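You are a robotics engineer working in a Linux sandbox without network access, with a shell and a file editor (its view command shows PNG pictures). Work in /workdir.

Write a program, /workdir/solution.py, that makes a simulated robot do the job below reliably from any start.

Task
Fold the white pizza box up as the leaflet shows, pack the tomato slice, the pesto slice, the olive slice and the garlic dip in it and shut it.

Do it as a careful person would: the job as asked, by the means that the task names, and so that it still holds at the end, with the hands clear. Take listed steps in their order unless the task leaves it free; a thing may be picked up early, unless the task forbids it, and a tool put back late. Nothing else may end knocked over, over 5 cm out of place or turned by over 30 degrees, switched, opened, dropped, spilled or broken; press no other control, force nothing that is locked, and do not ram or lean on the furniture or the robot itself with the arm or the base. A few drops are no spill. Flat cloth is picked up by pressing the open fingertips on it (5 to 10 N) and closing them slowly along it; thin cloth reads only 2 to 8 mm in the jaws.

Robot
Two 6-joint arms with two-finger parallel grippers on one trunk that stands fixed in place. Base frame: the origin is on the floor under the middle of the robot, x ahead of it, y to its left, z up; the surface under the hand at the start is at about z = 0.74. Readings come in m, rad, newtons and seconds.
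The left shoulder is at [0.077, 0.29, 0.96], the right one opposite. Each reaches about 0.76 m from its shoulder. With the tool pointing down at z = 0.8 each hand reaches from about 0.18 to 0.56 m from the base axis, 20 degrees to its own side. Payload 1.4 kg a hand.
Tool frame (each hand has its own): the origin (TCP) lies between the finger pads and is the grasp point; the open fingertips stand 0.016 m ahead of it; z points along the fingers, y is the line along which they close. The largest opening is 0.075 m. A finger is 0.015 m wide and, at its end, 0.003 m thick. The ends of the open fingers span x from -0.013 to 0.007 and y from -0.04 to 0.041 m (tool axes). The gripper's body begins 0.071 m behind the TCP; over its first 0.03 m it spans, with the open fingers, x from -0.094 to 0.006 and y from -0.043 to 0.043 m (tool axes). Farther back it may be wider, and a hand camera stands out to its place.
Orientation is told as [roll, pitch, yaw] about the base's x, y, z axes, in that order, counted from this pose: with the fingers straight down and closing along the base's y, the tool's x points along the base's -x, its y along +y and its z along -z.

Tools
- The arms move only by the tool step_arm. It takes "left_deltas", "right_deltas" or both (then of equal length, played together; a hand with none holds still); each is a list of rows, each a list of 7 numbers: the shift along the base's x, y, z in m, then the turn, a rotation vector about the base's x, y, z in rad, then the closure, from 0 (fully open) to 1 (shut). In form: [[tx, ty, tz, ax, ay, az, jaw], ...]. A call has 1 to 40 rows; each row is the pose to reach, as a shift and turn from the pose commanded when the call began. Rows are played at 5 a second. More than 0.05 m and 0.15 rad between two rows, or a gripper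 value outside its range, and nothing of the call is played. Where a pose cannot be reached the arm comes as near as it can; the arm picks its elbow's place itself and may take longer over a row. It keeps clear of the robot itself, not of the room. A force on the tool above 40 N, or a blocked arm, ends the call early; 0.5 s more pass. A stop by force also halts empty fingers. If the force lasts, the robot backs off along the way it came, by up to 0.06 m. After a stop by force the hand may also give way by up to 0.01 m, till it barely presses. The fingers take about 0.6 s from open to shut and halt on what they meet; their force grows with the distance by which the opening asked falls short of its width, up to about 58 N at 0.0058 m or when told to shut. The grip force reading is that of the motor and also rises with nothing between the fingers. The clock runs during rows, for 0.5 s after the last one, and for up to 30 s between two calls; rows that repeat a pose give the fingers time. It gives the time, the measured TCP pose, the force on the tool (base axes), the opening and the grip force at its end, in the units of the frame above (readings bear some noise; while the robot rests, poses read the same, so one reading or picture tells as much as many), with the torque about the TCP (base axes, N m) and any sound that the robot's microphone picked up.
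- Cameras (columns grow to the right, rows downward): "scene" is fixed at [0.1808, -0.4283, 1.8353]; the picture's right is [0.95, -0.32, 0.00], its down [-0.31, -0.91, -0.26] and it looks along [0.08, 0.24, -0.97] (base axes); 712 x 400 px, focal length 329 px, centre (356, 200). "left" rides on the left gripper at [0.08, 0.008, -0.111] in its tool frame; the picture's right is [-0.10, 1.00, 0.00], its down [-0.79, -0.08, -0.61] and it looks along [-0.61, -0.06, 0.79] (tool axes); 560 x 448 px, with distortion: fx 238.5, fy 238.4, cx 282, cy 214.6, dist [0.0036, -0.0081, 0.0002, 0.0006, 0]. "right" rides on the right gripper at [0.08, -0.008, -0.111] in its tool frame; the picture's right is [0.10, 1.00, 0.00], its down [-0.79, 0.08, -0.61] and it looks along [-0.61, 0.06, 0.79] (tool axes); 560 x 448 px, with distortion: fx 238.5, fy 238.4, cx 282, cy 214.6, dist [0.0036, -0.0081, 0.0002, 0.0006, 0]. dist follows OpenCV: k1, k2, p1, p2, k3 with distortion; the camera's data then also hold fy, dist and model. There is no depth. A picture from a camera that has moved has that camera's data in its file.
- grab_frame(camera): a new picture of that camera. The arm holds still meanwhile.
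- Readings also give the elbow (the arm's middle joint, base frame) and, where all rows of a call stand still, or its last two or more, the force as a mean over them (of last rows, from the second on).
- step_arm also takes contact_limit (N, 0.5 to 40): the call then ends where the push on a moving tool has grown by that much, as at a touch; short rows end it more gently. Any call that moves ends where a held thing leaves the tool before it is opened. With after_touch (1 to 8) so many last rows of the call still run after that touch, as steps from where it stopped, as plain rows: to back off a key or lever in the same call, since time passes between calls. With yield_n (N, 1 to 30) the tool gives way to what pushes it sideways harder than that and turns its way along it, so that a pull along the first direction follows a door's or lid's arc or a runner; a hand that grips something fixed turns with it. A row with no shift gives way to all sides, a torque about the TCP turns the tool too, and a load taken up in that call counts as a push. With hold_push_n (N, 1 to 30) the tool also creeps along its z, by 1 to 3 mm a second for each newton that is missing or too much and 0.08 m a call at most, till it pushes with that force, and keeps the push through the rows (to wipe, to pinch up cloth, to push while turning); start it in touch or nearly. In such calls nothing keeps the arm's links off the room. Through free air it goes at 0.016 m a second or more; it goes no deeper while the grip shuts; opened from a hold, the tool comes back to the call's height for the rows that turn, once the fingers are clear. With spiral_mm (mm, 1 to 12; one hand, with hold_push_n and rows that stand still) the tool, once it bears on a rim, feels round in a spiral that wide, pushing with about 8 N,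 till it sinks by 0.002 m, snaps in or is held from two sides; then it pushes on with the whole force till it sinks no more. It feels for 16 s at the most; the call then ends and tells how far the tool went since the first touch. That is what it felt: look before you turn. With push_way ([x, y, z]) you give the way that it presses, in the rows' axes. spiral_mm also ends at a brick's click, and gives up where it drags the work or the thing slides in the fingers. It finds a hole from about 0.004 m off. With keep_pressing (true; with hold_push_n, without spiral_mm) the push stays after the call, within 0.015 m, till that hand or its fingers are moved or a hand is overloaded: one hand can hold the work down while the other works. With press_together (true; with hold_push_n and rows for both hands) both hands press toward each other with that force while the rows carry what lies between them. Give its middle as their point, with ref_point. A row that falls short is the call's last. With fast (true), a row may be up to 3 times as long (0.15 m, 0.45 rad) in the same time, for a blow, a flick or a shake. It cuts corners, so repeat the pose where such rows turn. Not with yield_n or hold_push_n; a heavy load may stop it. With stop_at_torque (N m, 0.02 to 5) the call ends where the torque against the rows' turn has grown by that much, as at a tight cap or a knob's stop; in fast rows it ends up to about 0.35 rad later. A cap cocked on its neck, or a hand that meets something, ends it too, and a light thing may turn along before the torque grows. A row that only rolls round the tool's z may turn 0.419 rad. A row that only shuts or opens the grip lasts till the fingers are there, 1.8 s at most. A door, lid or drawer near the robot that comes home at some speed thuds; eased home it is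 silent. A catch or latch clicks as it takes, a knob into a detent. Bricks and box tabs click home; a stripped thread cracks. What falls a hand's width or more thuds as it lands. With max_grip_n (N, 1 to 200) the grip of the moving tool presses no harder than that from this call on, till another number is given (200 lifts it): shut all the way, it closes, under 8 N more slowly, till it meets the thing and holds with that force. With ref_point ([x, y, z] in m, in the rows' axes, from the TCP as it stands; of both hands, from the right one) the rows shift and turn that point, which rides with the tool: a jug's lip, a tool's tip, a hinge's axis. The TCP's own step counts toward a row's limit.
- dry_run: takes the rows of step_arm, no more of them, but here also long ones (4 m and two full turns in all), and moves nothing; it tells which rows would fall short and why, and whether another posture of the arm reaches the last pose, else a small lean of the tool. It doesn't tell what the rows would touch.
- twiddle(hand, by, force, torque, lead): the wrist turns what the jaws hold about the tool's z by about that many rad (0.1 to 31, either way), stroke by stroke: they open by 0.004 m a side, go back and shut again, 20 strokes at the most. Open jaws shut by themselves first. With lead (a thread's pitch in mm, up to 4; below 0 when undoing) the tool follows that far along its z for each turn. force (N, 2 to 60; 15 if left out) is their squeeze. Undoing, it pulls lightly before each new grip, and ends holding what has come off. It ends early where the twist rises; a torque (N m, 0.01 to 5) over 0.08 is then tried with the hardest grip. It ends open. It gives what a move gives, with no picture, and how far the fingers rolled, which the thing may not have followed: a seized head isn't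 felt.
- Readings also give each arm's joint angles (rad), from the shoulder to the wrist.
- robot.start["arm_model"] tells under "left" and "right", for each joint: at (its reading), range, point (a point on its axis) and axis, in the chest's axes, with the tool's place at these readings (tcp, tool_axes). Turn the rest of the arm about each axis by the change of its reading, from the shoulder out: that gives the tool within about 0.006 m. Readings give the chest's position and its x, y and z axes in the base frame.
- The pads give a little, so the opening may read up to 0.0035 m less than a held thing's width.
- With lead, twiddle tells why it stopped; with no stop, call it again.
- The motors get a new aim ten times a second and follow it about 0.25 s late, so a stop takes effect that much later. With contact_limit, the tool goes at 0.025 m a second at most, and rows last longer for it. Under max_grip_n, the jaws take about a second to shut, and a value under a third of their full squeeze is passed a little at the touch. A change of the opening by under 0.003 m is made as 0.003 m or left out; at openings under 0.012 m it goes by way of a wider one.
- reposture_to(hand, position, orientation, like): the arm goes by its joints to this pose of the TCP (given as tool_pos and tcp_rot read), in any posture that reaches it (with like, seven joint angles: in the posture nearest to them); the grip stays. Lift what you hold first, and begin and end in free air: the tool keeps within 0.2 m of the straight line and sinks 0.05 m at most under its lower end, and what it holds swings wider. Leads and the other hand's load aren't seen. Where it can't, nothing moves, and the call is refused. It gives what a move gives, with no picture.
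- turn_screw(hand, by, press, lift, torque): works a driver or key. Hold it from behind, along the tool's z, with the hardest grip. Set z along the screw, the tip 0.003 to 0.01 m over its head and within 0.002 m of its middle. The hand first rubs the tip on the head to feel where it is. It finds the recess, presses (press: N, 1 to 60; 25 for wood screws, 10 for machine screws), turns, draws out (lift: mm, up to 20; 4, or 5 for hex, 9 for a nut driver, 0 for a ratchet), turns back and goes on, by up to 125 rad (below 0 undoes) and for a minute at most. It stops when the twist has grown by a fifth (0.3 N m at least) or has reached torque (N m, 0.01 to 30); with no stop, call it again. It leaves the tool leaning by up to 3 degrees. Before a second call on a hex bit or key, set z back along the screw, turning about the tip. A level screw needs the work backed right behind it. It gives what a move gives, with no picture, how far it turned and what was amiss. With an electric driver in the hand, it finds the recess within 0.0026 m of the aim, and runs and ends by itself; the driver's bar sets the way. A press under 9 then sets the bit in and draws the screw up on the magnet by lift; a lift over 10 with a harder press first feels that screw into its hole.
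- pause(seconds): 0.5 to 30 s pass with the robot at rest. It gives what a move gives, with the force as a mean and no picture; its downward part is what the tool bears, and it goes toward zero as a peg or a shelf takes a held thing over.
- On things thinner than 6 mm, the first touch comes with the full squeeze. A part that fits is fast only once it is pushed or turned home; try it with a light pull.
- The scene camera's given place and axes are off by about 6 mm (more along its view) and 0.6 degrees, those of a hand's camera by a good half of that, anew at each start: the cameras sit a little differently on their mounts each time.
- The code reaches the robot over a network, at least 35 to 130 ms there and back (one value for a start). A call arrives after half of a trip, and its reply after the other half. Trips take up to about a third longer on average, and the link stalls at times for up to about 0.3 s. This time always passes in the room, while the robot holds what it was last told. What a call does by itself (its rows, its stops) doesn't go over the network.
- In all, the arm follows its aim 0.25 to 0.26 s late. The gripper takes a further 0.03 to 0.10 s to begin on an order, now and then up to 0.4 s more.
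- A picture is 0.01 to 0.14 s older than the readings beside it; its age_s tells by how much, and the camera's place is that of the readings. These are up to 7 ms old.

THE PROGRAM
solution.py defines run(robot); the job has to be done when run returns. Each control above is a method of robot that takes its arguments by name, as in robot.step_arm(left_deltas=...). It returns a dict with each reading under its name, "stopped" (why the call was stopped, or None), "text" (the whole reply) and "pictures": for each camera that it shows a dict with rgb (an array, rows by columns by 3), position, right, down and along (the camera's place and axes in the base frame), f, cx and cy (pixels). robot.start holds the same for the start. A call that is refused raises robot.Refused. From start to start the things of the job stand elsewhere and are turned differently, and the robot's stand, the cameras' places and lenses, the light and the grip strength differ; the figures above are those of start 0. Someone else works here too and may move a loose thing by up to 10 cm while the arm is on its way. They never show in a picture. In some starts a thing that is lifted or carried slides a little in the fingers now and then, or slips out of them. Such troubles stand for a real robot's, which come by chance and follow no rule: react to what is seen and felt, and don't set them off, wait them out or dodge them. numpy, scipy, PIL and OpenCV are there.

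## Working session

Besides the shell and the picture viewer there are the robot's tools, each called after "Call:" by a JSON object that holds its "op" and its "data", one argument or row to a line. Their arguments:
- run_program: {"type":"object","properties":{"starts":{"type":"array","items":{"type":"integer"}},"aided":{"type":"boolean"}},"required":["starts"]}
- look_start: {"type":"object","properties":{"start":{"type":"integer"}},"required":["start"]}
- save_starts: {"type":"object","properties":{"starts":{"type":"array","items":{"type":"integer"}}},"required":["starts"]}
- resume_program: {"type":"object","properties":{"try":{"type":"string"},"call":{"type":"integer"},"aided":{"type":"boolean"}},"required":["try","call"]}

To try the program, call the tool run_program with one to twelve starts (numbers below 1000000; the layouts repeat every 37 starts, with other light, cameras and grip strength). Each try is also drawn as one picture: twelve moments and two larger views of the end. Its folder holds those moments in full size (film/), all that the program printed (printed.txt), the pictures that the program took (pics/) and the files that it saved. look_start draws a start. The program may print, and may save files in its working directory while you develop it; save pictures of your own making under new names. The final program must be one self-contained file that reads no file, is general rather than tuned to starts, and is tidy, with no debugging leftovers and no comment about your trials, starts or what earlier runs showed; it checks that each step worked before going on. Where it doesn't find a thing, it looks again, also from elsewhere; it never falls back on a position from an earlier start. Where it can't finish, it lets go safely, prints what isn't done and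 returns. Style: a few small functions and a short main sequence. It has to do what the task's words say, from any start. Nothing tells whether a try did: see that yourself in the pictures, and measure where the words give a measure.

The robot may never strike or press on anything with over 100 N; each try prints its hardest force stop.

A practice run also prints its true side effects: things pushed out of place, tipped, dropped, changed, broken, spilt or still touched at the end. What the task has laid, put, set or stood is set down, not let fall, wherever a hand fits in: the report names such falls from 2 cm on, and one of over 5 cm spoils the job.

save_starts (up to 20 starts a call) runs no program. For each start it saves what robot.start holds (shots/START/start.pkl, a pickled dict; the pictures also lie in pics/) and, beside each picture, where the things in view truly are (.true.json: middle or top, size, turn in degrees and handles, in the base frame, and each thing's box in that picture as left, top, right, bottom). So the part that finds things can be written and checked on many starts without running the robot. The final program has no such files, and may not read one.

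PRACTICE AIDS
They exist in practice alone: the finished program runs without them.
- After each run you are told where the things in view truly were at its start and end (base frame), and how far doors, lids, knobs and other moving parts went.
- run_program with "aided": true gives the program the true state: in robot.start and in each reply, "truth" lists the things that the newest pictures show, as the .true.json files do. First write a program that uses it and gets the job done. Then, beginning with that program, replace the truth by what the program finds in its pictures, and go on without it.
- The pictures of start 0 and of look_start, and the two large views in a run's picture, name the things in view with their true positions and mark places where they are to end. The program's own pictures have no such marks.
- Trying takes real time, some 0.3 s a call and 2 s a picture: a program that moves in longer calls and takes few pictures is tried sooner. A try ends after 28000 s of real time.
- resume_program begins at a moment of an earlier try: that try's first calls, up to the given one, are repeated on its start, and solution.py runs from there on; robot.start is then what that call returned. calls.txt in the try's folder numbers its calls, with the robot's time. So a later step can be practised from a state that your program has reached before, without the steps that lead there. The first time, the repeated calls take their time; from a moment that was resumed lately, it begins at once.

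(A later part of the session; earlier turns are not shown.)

```bash
cd /workdir; ls; wc -l src/*.py; cat mk.sh p.sh; cat src/a_arm.py src/b_box.py
```

```text
__pycache__
base.py
cal1.py
cal2.py
cal3.py
cal4.py
dev.py
e1.py
e2.py
e3.py
e4.py
e5.py
e6.py
e7.py
e8.py
e9.py
flat.py
geo0.py
kin.py
lay.py
mk.sh
mont.py
mount.py
ov.py
p.sh
pics
prim.py
rect.py
runs
shots
solution.py
src
src_old1
st1.py
start0
t1.py
t2.py
t3.py
t4.py
t5.py
t6.py
t7.py
t8.py
t9.py
v
x1.py
x2.py
  213 src/a_arm.py
   97 src/b_box.py
  223 src/c_see.py
   36 src/d_find.py
  152 src/e_job.py
  160 src/f_fold.py
  137 src/g_two.py
   71 src/y_dev.py
 1089 total
#!/bin/bash
cat /workdir/src/[a-w]_*.py /workdir/src/y_dev.py /workdir/$1 > /workdir/solution.py && python3 -m py_compile /workdir/solution.py
#!/bin/bash
# head of the last run's prints (the reply shows the last ~2300 characters)
f=$(ls -d /workdir/runs/* | tail -1)/printed.txt; head -c -1900 $f | cut -c1-170 | head -${1:-40}; echo; date +%H:%M
"""Folds the pizza box, packs the three slices and the dip, and shuts the lid.

Lengths are in mm, angles in degrees unless named otherwise, forces in N.
The box frame has its origin under the middle of the floor panel, Y toward the
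front wall and X to the side that is farther from the robot.
"""
from collections import namedtuple

import cv2
import numpy as np
from scipy.ndimage import map_coordinates
from scipy.spatial.transform import Rotation

X, Y, Z = np.eye(3)
TABLE = 740.0
HANDS = ("left", "right")
DOWN = np.diag([-1.0, 1.0, -1.0])


class Failed(Exception):
    """A step cannot be finished."""


def spin(vector):
    """Rotation matrix of a rotation vector in rad."""
    return cv2.Rodrigues(np.asarray(vector, float))[0]


def turn(axis, degrees):
    return spin(np.multiply(axis, np.radians(degrees)))


def between(start, end):
    """Rotation vector in rad that takes one orientation to another."""
    return Rotation.from_matrix(end @ start.T).as_rotvec()


def sin(degrees):
    return np.sin(np.radians(degrees))


def cos(degrees):
    return np.cos(np.radians(degrees))


def unit(vector):
    return vector / (np.linalg.norm(vector, axis=-1, keepdims=True) + 1e-12)


# ---------------------------------------------------------------- the arms

SHOULDER = {"left": np.array([60.0, 300, 960]), "right": np.array([60.0, -300, 960])}
UPPER, FORE, WRIST, ELBOW_BEND = 264.0, 252.2, 74.0, 0.2403
WRIST_TO_TCP = np.array([44.0, 0, 166.3])
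JOINT_LIMIT = np.array([2.5, 2.059, 3.054, 1.536, 1.536, 2.059])
STIFFNESS = np.array([360, 360, 360, 14, 14, 10]) * 1e3      # of the joints, N mm per rad
FLEX = np.array([0, 0.5, 1.2, 9, 9, 0]) * 1e-6               # bending the motors do not read, rad per N mm
TIP, OPEN = 15.5, 75.0
PLATE_FRONT, PLATE_BOTTOM = 180, 815                         # the room that the robot keeps round its own plate

# A place for the hand: tool point `at` is at `point` and pushes on what it touches with `push`.
Aim = namedtuple("Aim", "point rot gap at push", defaults=(OPEN, (0, 0, TIP), (0, 0, 0)))


def joints(hand, pos, rot):
    """Joint angles in rad for a TCP pose, and how far (rad) they keep from their limits."""
    wrist = pos - rot @ WRIST_TO_TCP - SHOULDER[hand]
    azimuth = np.arctan2(wrist[1], wrist[0])
    local = spin(-azimuth * Z) @ rot
    pitch = np.arctan2(local[0, 2], local[2, 2]) % (2 * np.pi)
    side = np.arcsin(np.clip(local[1, 2], -1, 1))
    rest = (spin(pitch * Y) @ spin(-side * X)).T @ local
    out = np.hypot(*wrist[:2]) - 20 - WRIST * np.sin(pitch)
    up = wrist[2] - WRIST * np.cos(pitch)
    span = np.hypot(out, up)
    elbow = np.arccos(np.clip((span ** 2 - UPPER ** 2 - FORE ** 2) / (2 * UPPER * FORE), -1, 1))
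    lift = np.arctan2(out, up) - np.arctan2(FORE * np.sin(elbow), UPPER + FORE * np.cos(elbow))
    q = np.array([azimuth, lift, elbow + ELBOW_BEND, pitch - lift - elbow - ELBOW_BEND, side,
                  np.arctan2(rest[1, 0], rest[0, 0])])
    return q, min((UPPER + FORE - span) / 100, *(JOINT_LIMIT - abs(q)))


def links(hand, q):
    """TCP pose, and a point on each joint's axis and its direction."""
    base = spin(q[0] * Z)
    shoulder = SHOULDER[hand] + base @ (20 * X)
    elbow = shoulder + base @ spin(q[1] * Y) @ (UPPER * Z)
    knuckle = elbow + base @ spin((q[1] + q[2] - ELBOW_BEND) * Y) @ (FORE * Z)
    pitched = base @ spin(q[1:4].sum() * Y)
    wrist = knuckle + pitched @ (WRIST * Z)
    rot = pitched @ spin(-q[4] * X) @ spin(q[5] * Z)
    points = np.array([SHOULDER[hand], shoulder, elbow, knuckle, wrist, wrist])
    axes = np.array([Z, base @ Y, base @ Y, base @ Y, -pitched @ X, rot @ Z])
    return wrist + rot @ WRIST_TO_TCP, rot, points, axes


def torques(hand, q, point=(0, 0, 0), force=(0, 0, 0)):
    """Joint torques in N mm from the arm's weight, and from a force on the tool."""
    _, rot, points, axes = links(hand, q)

    def moments(place, load):
        return np.sum(np.cross(place - points, load) * axes, axis=1)

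    masses = ((2, 1.5, points[1:3].mean(0)), (3, 1.5, points[2:4].mean(0)), (4, 0.4, points[4]),
              (5, 0.8, points[4] + rot @ (10, 0, 80)))
    weight = sum(moments(place, -9.8 * mass * Z) * (np.arange(6) < upto) for upto, mass, place in masses)
    return weight, moments(point, force)


def true_pose(hand, q, fault):
    """Where the TCP is when the motors read q; fault holds joint offsets, base tilt and a shift."""
    pos, rot, _, _ = links(hand, q + fault[:6] + FLEX * torques(hand, q)[0])
    tilt = spin(fault[6:9])
    return SHOULDER[hand] + tilt @ (pos - SHOULDER[hand]) + fault[9:12], tilt @ rot


def hand_points(gap):
    """Points on the gripper and its camera, in the tool frame."""
    points = [(x, y, z) for x in np.linspace(-94, 6, 5) for y in (-45, 0, 45) for z in (-71, -101)]
    points += [(x, y, z) for x in (-73, -44, -15, 30) for y in (-25, 25) for z in (-130, -180)]
    points += [(x, y, z) for x in (65, 100) for y in (-22, 22) for z in (-105, -135)]
    for z, back, thick in ((0, -20, 7), (-22, -40, 13), (-39, -60, 19), (-54, -94, 24)):
        points += [(x, s * (gap / 2 + thick), z) for x in (back, back / 2, 6) for s in (1, -1)]
    return np.array(points, float)


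def hand_at(aim):
    return aim.point + (hand_points(aim.gap) - aim.at) @ aim.rot.T


def read_pose(reply, hand):
    return (np.multiply(reply[hand + "_tool_pos"], 1000),
            Rotation.from_euler("xyz", reply[hand + "_tcp_rot"]).as_matrix() @ DOWN)


class Arm:
    """Moves one hand to true places, allowing for its faults and for the give of its joints."""

    def __init__(self, robot, hand, fault):
        self.robot, self.hand, self.fault = robot, hand, fault
        self.reply = robot.start
        self.ordered = read_pose(robot.start, hand)
        self.ordered_gap = OPEN
        self.trim = np.zeros(3)      # what a close look showed the tool to be off by, here

    @property
    def gap(self):
        return self.reply[self.hand + "_finger_gap"] * 1000

    @property
    def force(self):
        return np.array(self.reply[self.hand + "_force"])

    def where(self, at=(0, 0, TIP)):
        """True place of a tool point, and the tool's orientation."""
        pos, rot = true_pose(self.hand, joints(self.hand, *read_pose(self.reply, self.hand))[0], self.fault)
        return pos + self.trim + rot @ at, rot

    def order_for(self, aim):
        """Joint angles to order for an aim, their margin to the arm's limits, and the angles that will be read."""
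        tilt = spin(-self.fault[6:9])
        pos = aim.point - aim.rot @ aim.at - self.fault[9:12] - self.trim
        q, margin = joints(self.hand, SHOULDER[self.hand] + tilt @ (pos - SHOULDER[self.hand]), tilt @ aim.rot)
        weight, load = torques(self.hand, q, aim.point, aim.push)
        read = q - self.fault[:6] - FLEX * (weight - load)
        order = read + load / STIFFNESS
        return order, min(margin, *(JOINT_LIMIT - abs(order)), order[2] - ELBOW_BEND - 0.1), read

    def miss(self, aim):
        """How far the tool point lies from its aim."""
        (pos, rot), (due, due_rot, _, _) = read_pose(self.reply, self.hand), links(self.hand, self.order_for(aim)[2])
        return pos - due + (rot - due_rot) @ aim.at

    def margin(self, aims):
        """How well the aims keep from the joints' limits (rad) and from the robot's plate (100 mm)."""
        points = np.vstack([hand_at(aim) for aim in aims])
        return min(np.maximum(points[:, 0] - PLATE_FRONT, PLATE_BOTTOM - points[:, 2]).min() / 100,
                   *(self.order_for(aim)[1] for aim in aims))

    def poses_to(self, start, q, speed):
        """Poses from start to the joint angles q: straight, or by the joints where the turn is large."""
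        end, q0 = links(self.hand, q)[:2], joints(self.hand, *start)[0]
        shift, swing = end[0] - start[0], between(start[1], end[1])
        if abs(q - q0)[[0, 4, 5]].max() > 0.6:
            count = int(max(abs(q - q0).sum() / 0.145, np.linalg.norm(shift) / 30)) + 1
            return [links(self.hand, q0 + (q - q0) * (i + 1) / count)[:2] for i in range(count)]
        count = int(max(np.linalg.norm(shift) * 5 / speed, np.linalg.norm(swing) / min(0.14, speed / 700))) + 1
        return [(start[0] + shift * (i + 1) / count, spin(swing * (i + 1) / count) @ start[1]) for i in range(count)]

    def move(self, aims, speed=220, wait=0.0, **options):
        """Goes through the aims at speed mm/s and rests wait seconds; False if it was stopped."""
        steps = [(self.ordered, self.ordered_gap)]
        for aim in aims:
            q, margin, _ = self.order_for(aim)
            if margin < 0:
                raise Failed(f"the {self.hand} arm does not reach {np.round(aim.point)}")
            poses = self.poses_to(steps[-1][0], q, speed)
            steps += zip(poses, np.linspace(steps[-1][1], aim.gap, len(poses) + 1)[1:])
        steps = steps[1:] + steps[-1:] * round(wait * 5)
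        return all(self.play(steps[i:i + 40], options) for i in range(0, len(steps), 40))

    def play(self, steps, options):
        start = self.ordered
        rows = [np.r_[(pos - start[0]) / 1000, between(start[1], rot), np.clip(1 - gap / OPEN, 0, 1)].tolist()
                for (pos, rot), gap in steps]
        self.reply = self.robot.step_arm(**{self.hand + "_deltas": rows}, **options)
        self.ordered, self.ordered_gap = steps[-1]
        short = "out of reach" in self.reply["text"]
        if short or self.reply["stopped"]:
            self.ordered = read_pose(self.reply, self.hand)
        if short:
            raise Failed(f"the {self.hand} arm falls short of its aim")
        return not self.reply["stopped"]


# ---------------------------------------------------------------- the blank

CARD = 3.0
# A panel hangs on its parent by a crease through `hinge`; flat, it extends from there along `out`.
Panel = namedtuple("Panel", "parent hinge out corners")


def whole(half):
    return half + [(-x, y) for x, y in half[::-1]]


def blank():
    panels = {
        "floor": Panel(None, (0, 0), (0, 1), whole([(91.5, 96.5), (91.5, -96.5)])),
        "front wall": Panel("floor", (0, 96.5), (0, 1), whole([(93, 149.5), (93, 96.5)])),
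        "wall top": Panel("front wall", (0, 149.5), (0, 1), whole([(88.5, 156.5), (88.5, 149.5)])),
        "inner wall": Panel("wall top", (0, 156.5), (0, 1), whole([(85, 207), (88, 156.5)])),
        "back wall": Panel("floor", (0, -96.5), (0, -1), whole([(91.5, -96.5), (91.5, -149.5)])),
        "lid": Panel("back wall", (0, -149.5), (0, -1), whole([(87, -149.5), (87, -333)])),
        "flap": Panel("lid", (0, -333), (0, -1), whole([(82, -333), (70, -378)])),
    }
    ear = [(94.5, 93), (94.5, 152), (131, 152), (143, 134), (143, 93)]
    wing = [(87, -155), (95, -157), (104, -163), (113, -173), (122, -185), (132, -204), (132, -309), (87, -326)]
    for name, s in (("far", 1), ("near", -1)):
        side = name + " side"
        panels[side] = Panel("floor", (91.5 * s, 0), (s, 0), [(x * s, y) for x, y in
                                                              ((91.5, 93), (145, 93), (145, -93), (91.5, -93))])
        panels[name + " wing"] = Panel("lid", (87 * s, -250), (s, 0), [(x * s, y) for x, y in wing])
        for end, e in (("front", 1), ("back", -1)):
            panels[f"{name} {end} ear"] = Panel(side, (118 * s, 93 * e), (0, e), [(x * s, y * e) for x, y in ear])
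    return {name: p._replace(corners=np.float32(p.corners)) for name, p in panels.items()}


PANELS = blank()
NAMES = list(PANELS)


def panel_edges():
    """Points round each panel: its number, the panel creased to it there (or -1), flat place and outward direction."""
    found = []
    slots = [np.float32([(s - 18.3, 87.3), (s + 18.3, 87.3), (s + 18.3, 91.7), (s - 18.3, 91.7)]) for s in (-50.4, 50.4)]
    shapes = [(i, p.corners, 1) for i, p in enumerate(PANELS.values())] + [(0, slot, -1) for slot in slots]
    for number, corners, sense in shapes:
        for a, b in zip(corners, np.roll(corners, -1, 0)):
            out = unit(b - a)[::-1] * (1, -1) * sense * np.sign(cv2.contourArea(corners, True))
            count = max(1, int(np.linalg.norm(b - a) / 6))
            for point in a + np.outer((np.arange(count) + 0.5) / count, b - a):
                partner = max(i if i != number and cv2.pointPolygonTest(p.corners, tuple(point + 0.5 * out), False) >= 0
                              else -1 for i, p in enumerate(PANELS.values()))
                beyond = 1.0 if partner >= 0 else 2.5 * (point[1] > 206.9 and 34 < abs(point[0]) < 66)
                found.append((number, partner, *(point + beyond * out), 0, *out, 0))
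    found = np.array(found)
    return found[:, 0].astype(int), found[:, 1].astype(int), found[:, 2:5], found[:, 5:]


EDGE_PANEL, EDGE_PARTNER, EDGE_POINT, EDGE_OUT = panel_edges()


def lineage(name):
    return [] if name is None else [name] + lineage(PANELS[name].parent)


CARRIES = np.array([[other in lineage(name) for other in NAMES] for name in NAMES])


def panel_frames(place, angles):
    """Origin and axes of each panel's flat coordinates, for the box at (x, y, yaw) with these crease angles."""
    frames = {None: (np.array([place[0], place[1], TABLE + CARD / 2]), turn(Z, place[2]))}
    for (name, panel), angle in zip(PANELS.items(), angles):
        origin, axes = frames[panel.parent]
        hinge, fold = np.r_[panel.hinge, 0], turn(np.cross([*panel.out, 0], Z), angle)
        frames[name] = origin + axes @ (hinge - fold @ hinge), axes @ fold
    return np.array([frames[n][0] for n in NAMES]), np.array([frames[n][1] for n in NAMES])


def hidden(points, eye, origins, axes):
    """Which points lie behind a panel, seen from the eye."""
    covered = np.zeros(len(points), bool)
    for panel, origin, frame in zip(PANELS.values(), origins, axes):
        far, near = (points - origin) @ frame, (eye - origin) @ frame
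        cross = far + (near - far) * (far[:, 2] / (far[:, 2] - near[2] + 1e-9))[:, None]
        sides = np.roll(panel.corners, -1, 0) - panel.corners
        arms = cross[:, None, :2] - panel.corners
        wind = sides[:, 0] * arms[..., 1] - sides[:, 1] * arms[..., 0]
        covered |= (far[:, 2] * near[2] < 0) & ((wind > 0).all(1) | (wind < 0).all(1))
    return covered


def distance_to(points, panel, origin, frame):
    """Distances of points from a panel's middle plane, within its outline."""
    local = (points - origin) @ frame
    outward = unit(np.roll(panel.corners, -1, 0) - panel.corners)[:, ::-1] * (1, -1)
    outward = outward * np.sign(cv2.contourArea(panel.corners, True))
    beyond = np.sum((local[:, None, :2] - panel.corners) * outward, -1).max(1)
    return np.hypot(np.maximum(beyond, 0), local[:, 2])
```

```bash
cd /workdir; cat src/c_see.py src/d_find.py
```

```text
# ---------------------------------------------------------------- seeing

PLACE, ANGLES, SLACK = slice(0, 3), slice(3, 18), slice(18, 24)
MOUNT = {"scene": slice(24, 30), "left": slice(30, 36), "right": slice(36, 42)}
FAULT = {"left": slice(42, 54), "right": slice(54, 66)}
FINGER = np.array([(-51.7, 39.5, -39.6), (-9.8, 37.7, 9.6), (3.5, 38.9, 16.3), (3.5, 41.9, 16.8), (3.5, 46.4, -10.4),
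                   (3.5, 64.5, -52.8)])                     # outline of an open finger, tool frame


def told_pose(picture):
    axes = np.array([picture["right"], picture["down"], picture["along"]]).T
    return np.multiply(picture["position"], 1000), Rotation.from_matrix(axes).as_matrix()


def project(picture, eye, axes, points):
    local = (points - eye) @ axes
    flat = local[..., :2] / np.maximum(local[..., 2:], 1)
    k1, k2 = picture.get("dist", (0, 0))[:2]
    r2 = np.minimum((flat ** 2).sum(-1, keepdims=True), 3)
    return flat * (1 + k1 * r2 + k2 * r2 ** 2) * picture["f"] + (picture["cx"] - 0.5, picture["cy"] - 0.5)


def peak(before, top, after):
    """Offset of a parabola's vertex from the middle of three samples."""
    return np.clip(0.5 * (before - after) / (before - 2 * top + after - 1e-6), -1, 1)


def slopes(function, state, indices):
    base, steps = function(state), np.eye(len(state))[indices] * 1e-4
    table = np.zeros((len(base), len(state)))
    table[:, indices] = np.transpose([function(state + step) - base for step in steps]) / 1e-4
    return table


def find_edges(image, pixels, normals, reach):
    """How far along each normal white card gives way to something brown or dark, and whether it does."""
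    steps = np.arange(-reach - 3.5, reach + 3.6, 0.5)
    line = pixels[:, None] + normals[:, None] * steps[:, None]
    red, blue = (map_coordinates(image[..., c], [line[..., 1], line[..., 0]], order=1, mode="nearest") for c in (0, 2))
    warm = (red - blue) / (red + 20)
    fall = blue[:, 4:-8] - blue[:, 8:-4]
    ends = (np.maximum(warm[:, 12:], warm[:, 9:-3]) - warm[:, :-12] > 0.11) | (blue[:, 9:-3] < 0.72 * blue[:, :-12])
    ends &= warm[:, 1:-11] < 0.3
    strength = np.minimum(fall / (blue[:, 2:-10] + 30), 0.3) * ends * (1 - 0.4 * abs(steps[6:-6]) / reach)
    rows, best = np.arange(len(line)), strength.argmax(1)
    found = strength[rows, best] > 0.08
    for _ in range(4):
        best = np.clip(best, 1, fall.shape[1] - 2)
        around = [fall[rows, best + k] for k in (-1, 0, 1)]
        offset = steps[6 + best] + 0.5 * peak(*around)
        best = best + np.argmax(around, 0) - 1
    return offset, found


class Sight:
    """Keeps track of the box's place and creases, and of the faults of arms and cameras (a Kalman filter)."""

    def __init__(self, robot):
        self.robot = robot
        self.state, spread = np.zeros(66), np.zeros(66)
        spread[PLACE], spread[ANGLES], spread[MOUNT["scene"]] = (40, 40, 5), 0.2, [8] * 3 + [0.012] * 3
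        self.mount, self.lens = {}, {}
        for hand in HANDS:
            spread[MOUNT[hand]] = [3.5] * 3 + [0.006] * 3
            spread[FAULT[hand]] = [0.015] * 3 + [0.03] * 3 + [0.01] * 3 + [1.5] * 3
            self.state[FAULT[hand]][7] = -0.02
        self.cover = np.diag(spread ** 2)

    def angle(self, name):
        return self.state[ANGLES][NAMES.index(name)]

    def expect(self, name, angle, spread):
        """A crease was worked on: it should now stand near this angle."""
        index = ANGLES.start + NAMES.index(name)
        self.state[index], self.cover[index], self.cover[:, index] = angle, 0, 0
        self.cover[index, index] = spread ** 2

    def loosen(self, shift, twist):
        self.cover[PLACE, PLACE] += np.diag([shift, shift, twist]) ** 2

    def camera(self, name, picture, state):
        """True place and axes of the camera that took a picture."""
        eye, axes = told_pose(picture)
        error, slack = state[MOUNT[name]], state[SLACK]
        if name == "scene":
            return eye + error[:3], spin(error[3:]) @ axes
        offset, facing = self.mount[name]
        rot = axes @ facing.T
        pos, rot = true_pose(name, joints(name, eye - rot @ offset, rot)[0], state[FAULT[name]])
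        return pos + rot @ (offset + error[:3]) + slack[:3], spin(slack[3:]) @ rot @ spin(error[3:]) @ facing

    def correct(self, state, table, misses, weights):
        """The state and covariance that agree best with the belief and with these measurements."""
        gain = np.linalg.solve(np.eye(66) + self.cover @ (table.T * weights) @ table, self.cover)
        return self.state + gain @ (table.T * weights) @ (misses + table @ (state - self.state)), (gain + gain.T) / 2

    def learn_mount(self, hand, picture):
        """Finds how the hand's camera sits, from where the open fingertips show."""
        offset, facing = self.mount[hand]
        light = picture["rgb"].max(2).astype(np.float32)

        def outlines(state):
            error = state[MOUNT[hand]]
            return np.array([project(picture, offset + error[:3], spin(error[3:]) @ facing, FINGER * (1, s, 1))
                             for s in (1, -1)])

        misses = []
        for outline in outlines(self.state):
            x, y = np.round(outline[2]).astype(int) - (16, 8)
            shape = cv2.fillPoly(np.ones((256, 256), np.float32), [np.int32((outline - (x, y) + 0.5) * 8)], 0)
            window = light[y - 25:y + 57, x - 25:x + 57]
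            match = cv2.matchTemplate(np.minimum(window, 0.5 * (np.median(window) + window.min())),
                                      cv2.resize(shape, (32, 32), interpolation=cv2.INTER_AREA), cv2.TM_CCOEFF_NORMED)
            v, u = np.add(np.unravel_index(match[1:-1, 1:-1].argmax(), (49, 49)), 1)
            if match[v, u] < 0.8:
                return
            misses += [u - 25 + peak(*match[v, u - 1:u + 2]), v - 25 + peak(*match[v - 1:v + 2, u])]
        table = slopes(lambda state: outlines(state)[:, 2].ravel(), self.state, np.r_[MOUNT[hand]])
        self.state[:], self.cover = self.correct(self.state, table, np.array(misses), np.full(4, 1.0))

    def clear_view(self, name, picture):
        """Mask of the picture without its border and without the open gripper."""
        clear = np.zeros(picture["rgb"].shape[:2], np.uint8)
        clear[4:-4, 4:-4] = 1
        if name in HANDS:
            offset, facing = self.mount[name]
            finger = np.vstack([FINGER, (-94, 45, -54), (5, 45, -71), (5, 64, -63)])
            body = np.array([(x, y, z) for x in (-94, 8) for y in (-47, 47) for z in (-69, -120)])
            for part in (finger, finger * (1, -1, 1), body):
                pixels = project(picture, offset + self.state[MOUNT[name]][:3], facing, part)
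                hull = cv2.convexHull(np.int32(np.clip(pixels, -2000, 2000)))
                cv2.polylines(cv2.fillConvexPoly(clear, hull, 0), [hull], True, 0, 9)
        return clear

    def edges(self, shot, eye, axes, state):
        """The card's edges that should show: their numbers, places, pixels, and outward normals in the picture."""
        origins, frames = panel_frames(state[PLACE], state[ANGLES])
        frame = frames[EDGE_PANEL]
        points = origins[EDGE_PANEL] + np.einsum("nij,nj->ni", frame, EDGE_POINT)
        out, face, sight = np.einsum("nij,nj->ni", frame, EDGE_OUT), frame[:, :, 2], unit(eye - points)
        facing, partner = np.sum(sight * face, 1), np.sum(sight * frames[EDGE_PARTNER, :, 2], 1)
        points = points + face * np.sign(facing)[:, None] * CARD / 2
        pixels = project(shot, eye, axes, points)
        normals = unit(project(shot, eye, axes, points + np.cross(face, out)) - pixels)[:, ::-1] * (1, -1)
        normals *= np.sign(np.sum(normals * (project(shot, eye, axes, points + out) - pixels), 1))[:, None]
        shown = ((map_coordinates(shot["clear"], pixels.T[::-1], order=0) > 0) & ((points - eye) @ axes[:, 2] > 40)
                 & (abs(facing) > 0.15) & ((EDGE_PARTNER < 0) | (facing * partner < 0)))
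        shown[shown] = ~hidden((points - 2 * out)[shown], eye, origins, frames)
        return np.flatnonzero(shown), points[shown], pixels[shown], normals[shown], origins, frames

    def settle(self, name, shot, state, reaches, ignored=()):
        """Draws the model's edges onto those in the picture."""
        def pose(guess):
            place, axes = self.camera(name, shot, guess)
            return np.r_[place, between(first, axes)]

        first = self.camera(name, shot, state)[1]
        camera_slopes = slopes(pose, state, np.r_[SLACK, MOUNT[name], FAULT.get(name, slice(0, 0))])
        for reach in reaches:
            eye, axes = self.camera(name, shot, state)
            numbers, points, pixels, normals, origins, frames = self.edges(shot, eye, axes, state)
            misses, found = find_edges(shot["smooth"], pixels, normals, reach)
            carried = CARRIES[EDGE_PANEL[numbers]]
            found &= ~carried[:, list(ignored)].any(1)
            pull = np.stack([np.sum((project(shot, eye, axes, points + 0.1 * e) - pixels) * normals, 1) * 10
                             for e in (X, Y, Z)], 1)
            table = -np.c_[pull, np.cross(points - eye, pull)] @ camera_slopes
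            table[:, PLACE] = np.c_[pull[:, :2], np.radians(np.cross(points - origins[0], pull)[:, 2])]
            for i, panel in list(enumerate(PANELS.values()))[1:]:
                moment = np.cross(points - origins[i] - frames[i] @ [*panel.hinge, 0], pull)
                table[:, ANGLES.start + i] = np.radians(moment @ frames[i] @ np.cross([*panel.out, 0], Z)) * carried[:, i]
            start = state
            for scale in np.maximum(reach / np.array([2, 3, 5, 7]), 0.6):
                left = misses - table @ (state - start)
                state, cover = self.correct(state, table, left, found / (1 + (left / scale) ** 2) ** 1.5 / (2.5 * scale) ** 2)
        return state, cover, numbers, found & (abs(left) < 1.2)

    def agreement(self, name, shot, state):
        """How many of the model's edge points the picture bears out."""
        _, _, pixels, normals, _, _ = self.edges(shot, *self.camera(name, shot, state), state)
        misses, found = find_edges(shot["smooth"], pixels, normals, 4)
        return np.sum(found * np.exp(-misses ** 2 / 8) - 0.2)

    def fit(self, name, pictures, slack=1.2):
        """Updates the belief from pictures of one camera; gives the numbers of the edges in view and which were met."""
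        shots = [dict(picture, clear=self.clear_view(name, picture),
                      smooth=cv2.GaussianBlur(picture["rgb"].astype(np.float32), (0, 0), 0.7)) for picture in pictures]
        unsure = np.flatnonzero(np.diag(self.cover)[ANGLES] > 4 ** 2)
        self.new_slack(slack)
        states = np.array([self.settle(name, shot, self.state, (30, 20, 12, 8, 5, 3), unsure)[0] for shot in shots])
        for index in np.tile(ANGLES.start + unsure, 1 + (len(unsure) > 1)):
            spread = self.cover[index, index] ** 0.5

            def merit(off):
                states[:, index] = self.state[index] + off
                return sum(self.agreement(name, *pair) for pair in zip(shots, states)) - (off / spread) ** 2
            merit(max(np.arange(-3.5 * spread, 3.5 * spread, 2.5), key=merit))
        found = []
        for shot, state in zip(shots, states):
            self.new_slack(slack)
            self.state[:], self.cover, *edges = self.settle(name, shot, state, (5, 3, 2))
            found.append(edges)
        return np.hstack(found)

    def new_slack(self, slack):
        self.state[SLACK], self.cover[SLACK], self.cover[:, SLACK] = 0, 0, 0
        self.cover[SLACK, SLACK] = np.diag([slack] * 3 + [0.005] * 3) ** 2

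    def telling(self, lens, eye, axes, names):
        """For each named crease and some wrong angles of it: how many edge points a picture would show elsewhere."""
        numbers, points, pixels, normals, origins, frames = self.edges(lens, eye, axes, self.state)
        rays = points + 3 * np.einsum("nij,nj->ni", frames[EDGE_PANEL[numbers]], EDGE_OUT[numbers]) - eye
        worth = 1 - 0.7 * hidden(eye + rays * (TABLE - eye[2]) / rays[:, 2:], eye, origins, frames)
        counts = []
        for name in names:
            origin, frame = origins[NAMES.index(name)], frames[NAMES.index(name)]
            pivot, axis = origin + frame @ [*PANELS[name].hinge, 0], frame @ np.cross([*PANELS[name].out, 0], Z)
            for off in (-25, -7, 7, 25):
                moved = project(lens, eye, axes, pivot + (points - pivot) @ turn(axis, -off)) - pixels
                counts.append(np.minimum(np.sum(moved * normals, 1) ** 2 / 25, 1) @ (worth * CARRIES[EDGE_PANEL[numbers], NAMES.index(name)]))
        return np.array(counts + [worth @ (abs(normals[:, k]) > 0.7) / 3 for k in (0, 1)])


def top_view(picture, eye, axes, corner, size, cell, height=TABLE):
    """The picture laid onto a level plane (rows along x, columns along y), and where it has something to show."""
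    grid = np.stack([*np.mgrid[:size[0], :size[1]] * cell + np.reshape(corner, (2, 1, 1)), np.full(size, height)], -1)
    pixels = project(picture, eye, axes, grid).astype(np.float32)
    inside = ((pixels > 0) & (pixels < np.subtract(picture["rgb"].shape[1::-1], 1))).all(-1)
    view = cv2.remap(picture["rgb"], pixels, None, cv2.INTER_LINEAR).astype(np.float32)
    return view, inside & ((grid - eye) @ axes[:, 2] > 40)


def stencil(shapes, yaw, half, cell):
    """Flat shapes turned by yaw, drawn about the middle of a square top view."""
    mask = np.zeros((2 * half + 1, 2 * half + 1), np.uint8)
    for corners in shapes:
        cells = (corners @ turn(Z, yaw)[:2, :2].T / cell + half)[:, ::-1]
        cv2.fillPoly(mask, [np.int32(np.round(cells * 16))], 1, shift=4)
    return mask.astype(np.float32)


def find_blank(picture, eye, axes):
    """How well the flat blank is matched in a picture (up to 2), and its place."""
    corner, cell = np.array([0, -900]), 6
    view, inside = top_view(picture, eye, axes, corner, (160, 260), cell)
    warm = (view[..., 0] - view[..., 2]) / (view[..., 0] + 20)
    card = inside & (warm < 0.22) & (view[..., 2] > 0.55 * np.percentile(view[..., 2][inside], 97))
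    look = np.float32(card) - (inside & (warm > 0.28))
    best = (-1, None)
    for yaw in range(-60, 61, 3):
        shape = cv2.dilate(stencil([p.corners for p in PANELS.values()], yaw, 72, cell), None)
        rim = cv2.dilate(shape, None, iterations=4) - shape
        shape = cv2.erode(shape, None)
        score = cv2.filter2D(look, -1, shape / shape.sum() - rim / rim.sum(), borderType=cv2.BORDER_CONSTANT)
        spot = np.unravel_index(score.argmax(), score.shape)
        best = max(best, (score[spot], (*(corner + np.multiply(spot, cell)), yaw)), key=lambda found: found[0])
    return best
```

```bash
cd /workdir; cat src/e_job.py src/f_fold.py
```

```text
# ---------------------------------------------------------------- working at the box

REST = {"left": np.array([290.0, 330, 940]), "right": np.array([290.0, -400, 940])}


def facing(heading, lean=(0, 0, 0)):
    """Tool orientation: the camera looks toward heading, the hand leans along the vector lean (degrees long)."""
    return spin(np.radians(np.cross(Z, lean))) @ turn(Z, heading) @ DOWN


class Job:
    """The robot's two arms, and what is known of the box."""

    def __init__(self, robot):
        self.robot, self.sight = robot, Sight(robot)
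        self.arms = {hand: Arm(robot, hand, self.sight.state[FAULT[hand]]) for hand in HANDS}
        reply = robot.pause(seconds=0.5)
        for hand, arm in self.arms.items():
            arm.reply, arm.ordered = reply, read_pose(reply, hand)
            picture = self.grab(hand)
            (eye, axes), (pos, rot) = told_pose(picture), arm.ordered
            self.sight.mount[hand] = rot.T @ (eye - pos), rot.T @ axes
            self.sight.lens[hand] = dict(picture, clear=self.sight.clear_view(hand, picture))

    def grab(self, camera):
        return self.robot.grab_frame(camera=camera)["pictures"][camera]

    @property
    def place(self):
        return self.sight.state[PLACE].copy()

    @property
    def yaw(self):
        return self.sight.state[2]

    def way(self, x, y, z=0):
        """A direction of the box frame in the base frame."""
        return turn(Z, self.yaw) @ (x, y, z)

    def at(self, x, y, z=0):
        """A point of the box frame in the base frame."""
        return np.r_[self.sight.state[:2], TABLE] + self.way(x, y, z)

    def panel(self, name, angles={}):
        """Origin and axes of a panel's flat coordinates, were these creases at these angles."""
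        origins, frames = panel_frames(self.place, [angles.get(other, self.sight.angle(other)) for other in NAMES])
        return origins[NAMES.index(name)], frames[NAMES.index(name)]

    def snap(self, hand, aim):
        self.travel(hand, aim)
        return self.grab(hand)

    def views(self, hand, target):
        """Aims in reach and in free air from which the hand's camera sees target."""
        arm, bearing = self.arms[hand], np.degrees(np.arctan2(*(target - SHOULDER[hand])[1::-1]))
        aims = [view_of(target, bearing + swing, pitch, side, distance) for swing in (-90, -45, 0, 45, 90)
                for pitch in (-15, 5, 25, 45) for side in (-30, 0, 30) for distance in (250, 310)]
        return [aim for aim in aims if arm.margin([aim]) > 0.12 and self.room([aim]) > 35]

    def look(self, hand, names=(), count=2):
        """Updates the belief from the views that tell most about the named creases."""
        origins, frames = panel_frames(self.sight.state[PLACE], self.sight.state[ANGLES])
        target = np.mean([origins[i] + frames[i] @ [*PANELS[NAMES[i]].corners.mean(0), 0]
                          for i in map(NAMES.index, names or ["floor"])], 0)
        aims = self.views(hand, target)
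        told = np.array([self.sight.telling(self.sight.lens[hand], aim.point, aim.rot @ self.sight.mount[hand][1], names)
                         for aim in aims])
        known, pictures = 0, []
        for _ in range(count):
            best = np.argmin(np.sum(1 / (known + told + 2), 1))
            known = known + told[best]
            told[[np.linalg.norm(aim.point - aims[best].point) < 90 for aim in aims]] = 0
            pictures.append(self.snap(hand, aims[best]))
        return self.sight.fit(hand, pictures)

    def approach(self, hand, aim):
        """Travels to an aim close over the box, and sees there by how much the fingertips are off."""
        arm, picture = self.arms[hand], self.snap(hand, aim)
        self.sight.fit(hand, [picture], slack=4)
        slack, eye = self.sight.state[SLACK], self.sight.camera(hand, picture, self.sight.state)[0]
        arm.trim = slack[:3] + np.cross(slack[3:], arm.where()[0] - eye)

    def travel(self, hand, aim):
        """Brings the hand through free air to an aim, by the lowest way that is clear of the box."""
        arm = self.arms[hand]
        arm.trim = np.zeros(3)
        here = Aim(*arm.where(), arm.ordered_gap)
        tip = aim.point + aim.rot @ np.subtract(here.at, aim.at)
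        there = aim._replace(point=tip, at=here.at, push=here.push)

        def room(way):
            poses = [arm.ordered]
            for stop in way:
                poses += arm.poses_to(poses[-1], arm.order_for(stop)[0], 180)
            poses = [true_pose(hand, joints(hand, *pose)[0], arm.fault) for pose in poses]
            return self.room([Aim(*pose, max(here.gap, aim.gap), (0, 0, 0)) for pose in poses])

        def raised(stop, height):
            return stop._replace(point=np.r_[stop.point[:2], max(stop.point[2], TABLE + height)])

        ways = [[there]] + [[raised(here, height), raised(there, height), there] for height in (100, 150, 220, 300)]
        ways = [way for way in ways if arm.margin(way) > 0] or ways[:1]
        enough = min(25, self.room([here]) - 2, self.room([there]) - 2)
        arm.move(max(ways, key=lambda way: min(room(way), enough)), wait=0.2)
        if np.linalg.norm(arm.miss(there)) > 3:
            print('(resync', arm.miss(there), end=') ')
            arm.ordered = read_pose(arm.reply, hand)
            arm.move([there], wait=0.2)

    def room(self, aims, besides=()):
        """Least distance of the hand, beyond its fingertips, from the table and from the box's panels."""
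        points = np.vstack([hand_at(aim) for aim in aims])
        frames = zip(PANELS.items(), *panel_frames(self.sight.state[PLACE], self.sight.state[ANGLES]))
        plate = np.maximum(points[:, 0] - PLATE_FRONT + 15, PLATE_BOTTOM - points[:, 2]).min()
        return min(points[:, 2].min() - TABLE, plate, *(distance_to(points, panel, origin, frame).min()
                                                        for (name, panel), origin, frame in frames if name not in besides))

    def rest(self, hand):
        self.travel(hand, Aim(REST[hand], facing(0)))


def view_of(target, heading, pitch, side, distance):
    """An aim from which a hand's camera sees target in the clear part of its picture."""
    rot = facing(heading, turn(Z, heading) @ (-pitch, side, 0))
    return Aim(target - distance * rot @ unit(np.array([-0.3, 0, 1])), rot, at=(80, 0, -111))


def calibrate(job):
    """Finds the blank, then learns the faults of each arm from several views of it."""
    picture = job.grab("scene")
    score, job.sight.state[PLACE] = find_blank(picture, *told_pose(picture))
    job.sight.fit("scene", [picture])
    job.rest("left")
    for hand, spots in (("right", ((0, 60), (0, -120))), ("left", ((0, 150), (0, 100)))):
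        arm, seen = job.arms[hand], 0
        for i, (swing, pitch, side) in enumerate(((0, 10, 0), (75, 0, 20), (-75, 10, -20), (0, 40, 0), (75, 25, -20), (-75, 30, 20))):
            target = job.at(*spots[i % 2])
            bearing = np.degrees(np.arctan2(*(target - SHOULDER[hand])[1::-1]))
            for lean in range(0, 60, 10):
                aim = view_of(target, bearing + swing, pitch, 0, 270)
                tilt = turn(turn(Z, bearing) @ Y, -lean) @ turn(turn(Z, bearing) @ X, side)
                aim = aim._replace(point=target + tilt @ (aim.point - target), rot=tilt @ aim.rot)
                if arm.margin([aim]) > 0.15 and (aim.point + aim.rot @ (-80, 0, 127))[2] > TABLE + 60:
                    picture = job.snap(hand, aim)
                    job.sight.fit(hand, [picture])
                    if seen < 3:
                        job.sight.learn_mount(hand, picture)
                    seen += 1
                    break
        job.rest(hand)


# ---------------------------------------------------------------- creasing a panel that lies on the table

def pinch_gap(anchor, length, fold, lean):
    """Opening at which the outer finger touches a panel, with the inner fingertip `anchor` inside the crease."""
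    if fold - lean > 90:
        return ((anchor - 2) * sin(fold) + 1.5 + 1.5 * cos(fold)) / sin(fold - lean)
    return (anchor - 2) * cos(lean) + length * cos(fold - lean) + 1.5 * sin(fold - lean) - 1.5


def pinch_aims(name, grasp, place):
    """Gives a function that makes the aims of a pinch across a crease of the box at this place."""
    along, sense, tilt = grasp
    out = turn(Z, place[2]) @ [*PANELS[name].out, 0]
    crease = np.cross(Z, out)
    point = [*place[:2], TABLE + CARD] + turn(Z, place[2]) @ [*PANELS[name].hinge, 0] + crease * along
    upright = turn(out, tilt) @ np.array([sense * crease, sense * out, -Z]).T

    def aim(anchor, lean, gap, height=0.0, press=0.0, squeeze=0.0):
        return Aim(point - out * anchor + Z * height, turn(crease, -lean) @ upright, max(0, gap - squeeze),
                   (-6 * np.sign(upright[2, 0].round(2)), -sense * (gap / 2 + 2), TIP), -press * (Z + out * 0.25 * (squeeze > 0)))
    return aim


def best_pinch(job, name, path, spots, tilts=range(-30, 31, 10), goal=None):
    """The pinch that best keeps the poses path(aim) clear of the box and in reach, also with the box at goal."""
    def rate(grasp):
        aims = path(pinch_aims(name, grasp, job.place))
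        later = [] if goal is None else path(pinch_aims(name, grasp, goal))
        return job.arms["right"].margin(aims + later), job.room(aims[1:], (name, "inner wall"))

    def cost(grasp):
        margin, room = rate(grasp)
        return abs(grasp[2]) / 300 + abs(grasp[0]) / 1000 - min(margin, 0.2) - min(room, 6) / 20 + 10 * (margin < 0.02)

    grasp = min(((along, sense, tilt) for along in spots for sense in (1, -1) for tilt in tilts), key=cost)
    print(*grasp, *np.round(rate(grasp), 2), end=' ')
    return grasp


def land(arm, aim, press):
    """Sets the fingertips down and presses; aim(height, press) makes the aims. Gives the height at which they rest."""
    arm.move([aim(4, 0), aim(-1, 0), aim(-1, 2), aim(-1, 6)], speed=90)
    level = arm.miss(aim(0, 6))[2]
    arm.move([aim(level, share * press) for share in (0.5, 0.7, 0.85, 1)])
    return level


def nudge(job, name, length, fold, bend):
    """Holds the card down with the inner finger, and rolls the panel up with the outer one, by bend at most."""
    arm = job.arms["right"]
    anchor, rise = min(length, 71 - length * cos(fold)), length * sin(fold)
    start, roll, press = (-2, 30, 20) if fold < 3 else (0, 38, 19) if fold < 18 else (0, 37, 18)
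    steep, gap = fold > 34, pinch_gap(anchor, length, fold, start)
    wide = min(OPEN, gap + 9)
    grasp = best_pinch(job, name, lambda aim: [aim(anchor, 0, OPEN, 80), aim(anchor, start, wide, 0, press),
                                               aim(anchor, roll, 55, 0, press), aim(anchor, roll, 15 if steep else 55, 0, press)],
                       (-50, -25, 0, 25, 50) if "side" in name else (-25, 0, 20))
    job.approach("right", pinch_aims(name, grasp, job.place)(anchor, start, OPEN, rise + 20))
    aim = pinch_aims(name, grasp, job.place)
    level = land(arm, lambda height, push: aim(anchor, start, wide, height, push), press)
    at = np.array(aim(anchor, start, wide).at)
    drop = lambda: arm.where(at)[0][2] - arm.where(at * (1, -1, 1))[0][2]
    e = [drop()]
    if fold < 3:
        start += np.degrees((drop() - 2.3) / wide)
        arm.move([aim(anchor, start, wide, level, press)])
        e += [drop()]
    arm.move([aim(anchor, start, 71 if wide > 71 else gap, level, press)] + [aim(anchor, start, gap, level, press, 8 if fold < 8 else 5)] * 3, max_grip_n=SQ)
    note(job, f'{name} a={anchor:.0f} e {np.array(e + [drop()])} due {gap:.0f}', name)
    inside, path = anchor + (arm.gap - gap) * (not steep), []
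    for lean in np.arange(roll, start + 1, -4)[::-1]:
        top = min(bend, lean + np.degrees(np.arcsin(min(1, (inside * sin(lean) + rise) / length))))
        gap = pinch_gap(inside, length, top, lean)
        path.append(aim(anchor, lean, gap, level, press, 8 - 3 * lean / roll if fold < 8 else 2 + 2 * lean / roll * (not steep)))
    if steep:
        top = min(bend, roll + np.degrees(np.arccos((2.3 - inside) * cos(roll) / length)))
        path += [aim(anchor, roll, width, level, press, 2) for width in np.arange(pinch_gap(inside - 2, length, top, roll), gap, 3.2)[::-1]]
    held = arm.move(path, wait=9 if steep else 5 * (fold >= 3), max_grip_n=20 if steep else SQ)
    note(job, f'      top {top:.0f}/{path[-1].gap:.0f} miss {arm.miss(path[-1]).round(0)}', name)
    if held:
        arm.move([aim(anchor, lean, gap, level, push) for lean, gap, push in
                  np.linspace((roll, arm.gap + 3, press), (roll / 2, max(arm.gap + 12, 55), 6), 7)])
    point, rot = arm.where()
    arm.move([Aim(point + 5 * Z, rot, min(OPEN, arm.gap + 8)), Aim(point + 25 * Z, rot), aim(anchor, 0, OPEN, 70)])
    return 0.7 * top - 14


SQ = 13
def crease(job, names, length, bend, goal):
    for _ in range(10 * len(names)):
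        name = min(names, key=job.sight.angle)
        fold = job.sight.angle(name)
        if fold > 0.6 * bend - 5:
            return
        job.sight.expect(name, nudge(job, name, length, fold, bend), 12)
        for ear in NAMES:
            if PANELS[ear].parent == name and "ear" in ear and job.sight.angle(name) > 70:
                job.sight.expect(ear, -6, 3.9)
        job.sight.loosen(10, 3)
        job.look("right", [name])
        note(job, f'   -> {job.sight.angle(name):.0f}', name)
    raise Failed(f"the {name} does not stay up")


def take_wall(job, name, spots, tilts, goal=None):
    """Shuts the right hand on an upright side wall. Gives the grasp."""
    arm = job.arms["right"]
    grasp = best_pinch(job, name, lambda aim: [aim(20, 0, 40, 75), aim(20, 0, 40, 20)], spots, tilts, goal)
    job.approach("right", pinch_aims(name, grasp, job.place)(37, 0, OPEN, 70))
    aim = pinch_aims(name, grasp, job.place)
    arm.move([aim(20, 0, 36, 60), aim(20, 0, 36, 15), aim(2, 0, 0, 15)], speed=120, wait=1.6, max_grip_n=50)
    note(job, 'take', name)
    if not 0.3 < arm.gap < 8:
        let_wall_go(job, name, grasp)
        raise Failed(f"the fingers missed the {name}")
    return grasp


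def let_wall_go(job, name, grasp):
    aim = pinch_aims(name, grasp, job.place)
    job.arms["right"].move([aim(17, 0, 30, 15)] * 3 + [aim(17, 0, 30, 70)], speed=120)


def shift(job, goal):
    """Takes the box by its far side and slides it to goal."""
    if np.hypot(*(goal - job.place)[:2]) < 12 and abs(goal[2] - job.yaw) < 4:
        return
    grasp = take_wall(job, "far side", (-30, 0, 30), range(-30, 31, 10), goal)
    job.arms["right"].move([pinch_aims("far side", grasp, place)(2, 0, 0, 15.5) for place in np.linspace(job.place, goal, 6)], speed=80)
    job.sight.state[PLACE] = goal
    let_wall_go(job, "far side", grasp)
    job.sight.loosen(6, 3)
    job.look("right", ["far side"])


def drag(job, goal, hand="right"):
    """Slides the box to goal under two fingertips. It follows their turn only while it slides, so they add loops."""
    arm = job.arms[hand]
    for _ in range(5):
        place, step = job.place, goal - job.place
        if np.hypot(*step[:2]) < 28 and abs(step[2]) < 7:
            return
        loops = max(0, np.ceil((10 * abs(step[2]) - np.hypot(*step[:2]) - 30) / 120))
        shares = np.linspace(0, 1, int(6 + 10 * loops))
        track = place + np.outer(shares, step)
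        track[:, :2] += 20 * np.c_[sin(360 * loops * shares), cos(360 * loops * shares) - 1]

        def aim(spot, height, press=0, pull=(0, 0)):
            point = np.r_[spot[:2], TABLE + CARD + height] + turn(Z, spot[2]) @ (-20, -30, 0)
            return Aim(point, facing(spot[2]), push=press * np.r_[0.35 * unit(np.array(pull)), -1])
        job.travel(hand, aim(place, 70))
        level = land(arm, lambda height, press: aim(place, height, press), 14)
        arm.move([aim(spot, level, 14, pull) for spot, pull in zip(track, np.gradient(track[:, :2], axis=0))], speed=60, wait=0.2)
        note(job, f'drag {step} level {level:.1f}')
        arm.move([aim(goal, 2), aim(goal, 20)], speed=60)
        job.sight.state[PLACE] = goal
        job.sight.loosen(15, 4)
        job.look(hand)
```

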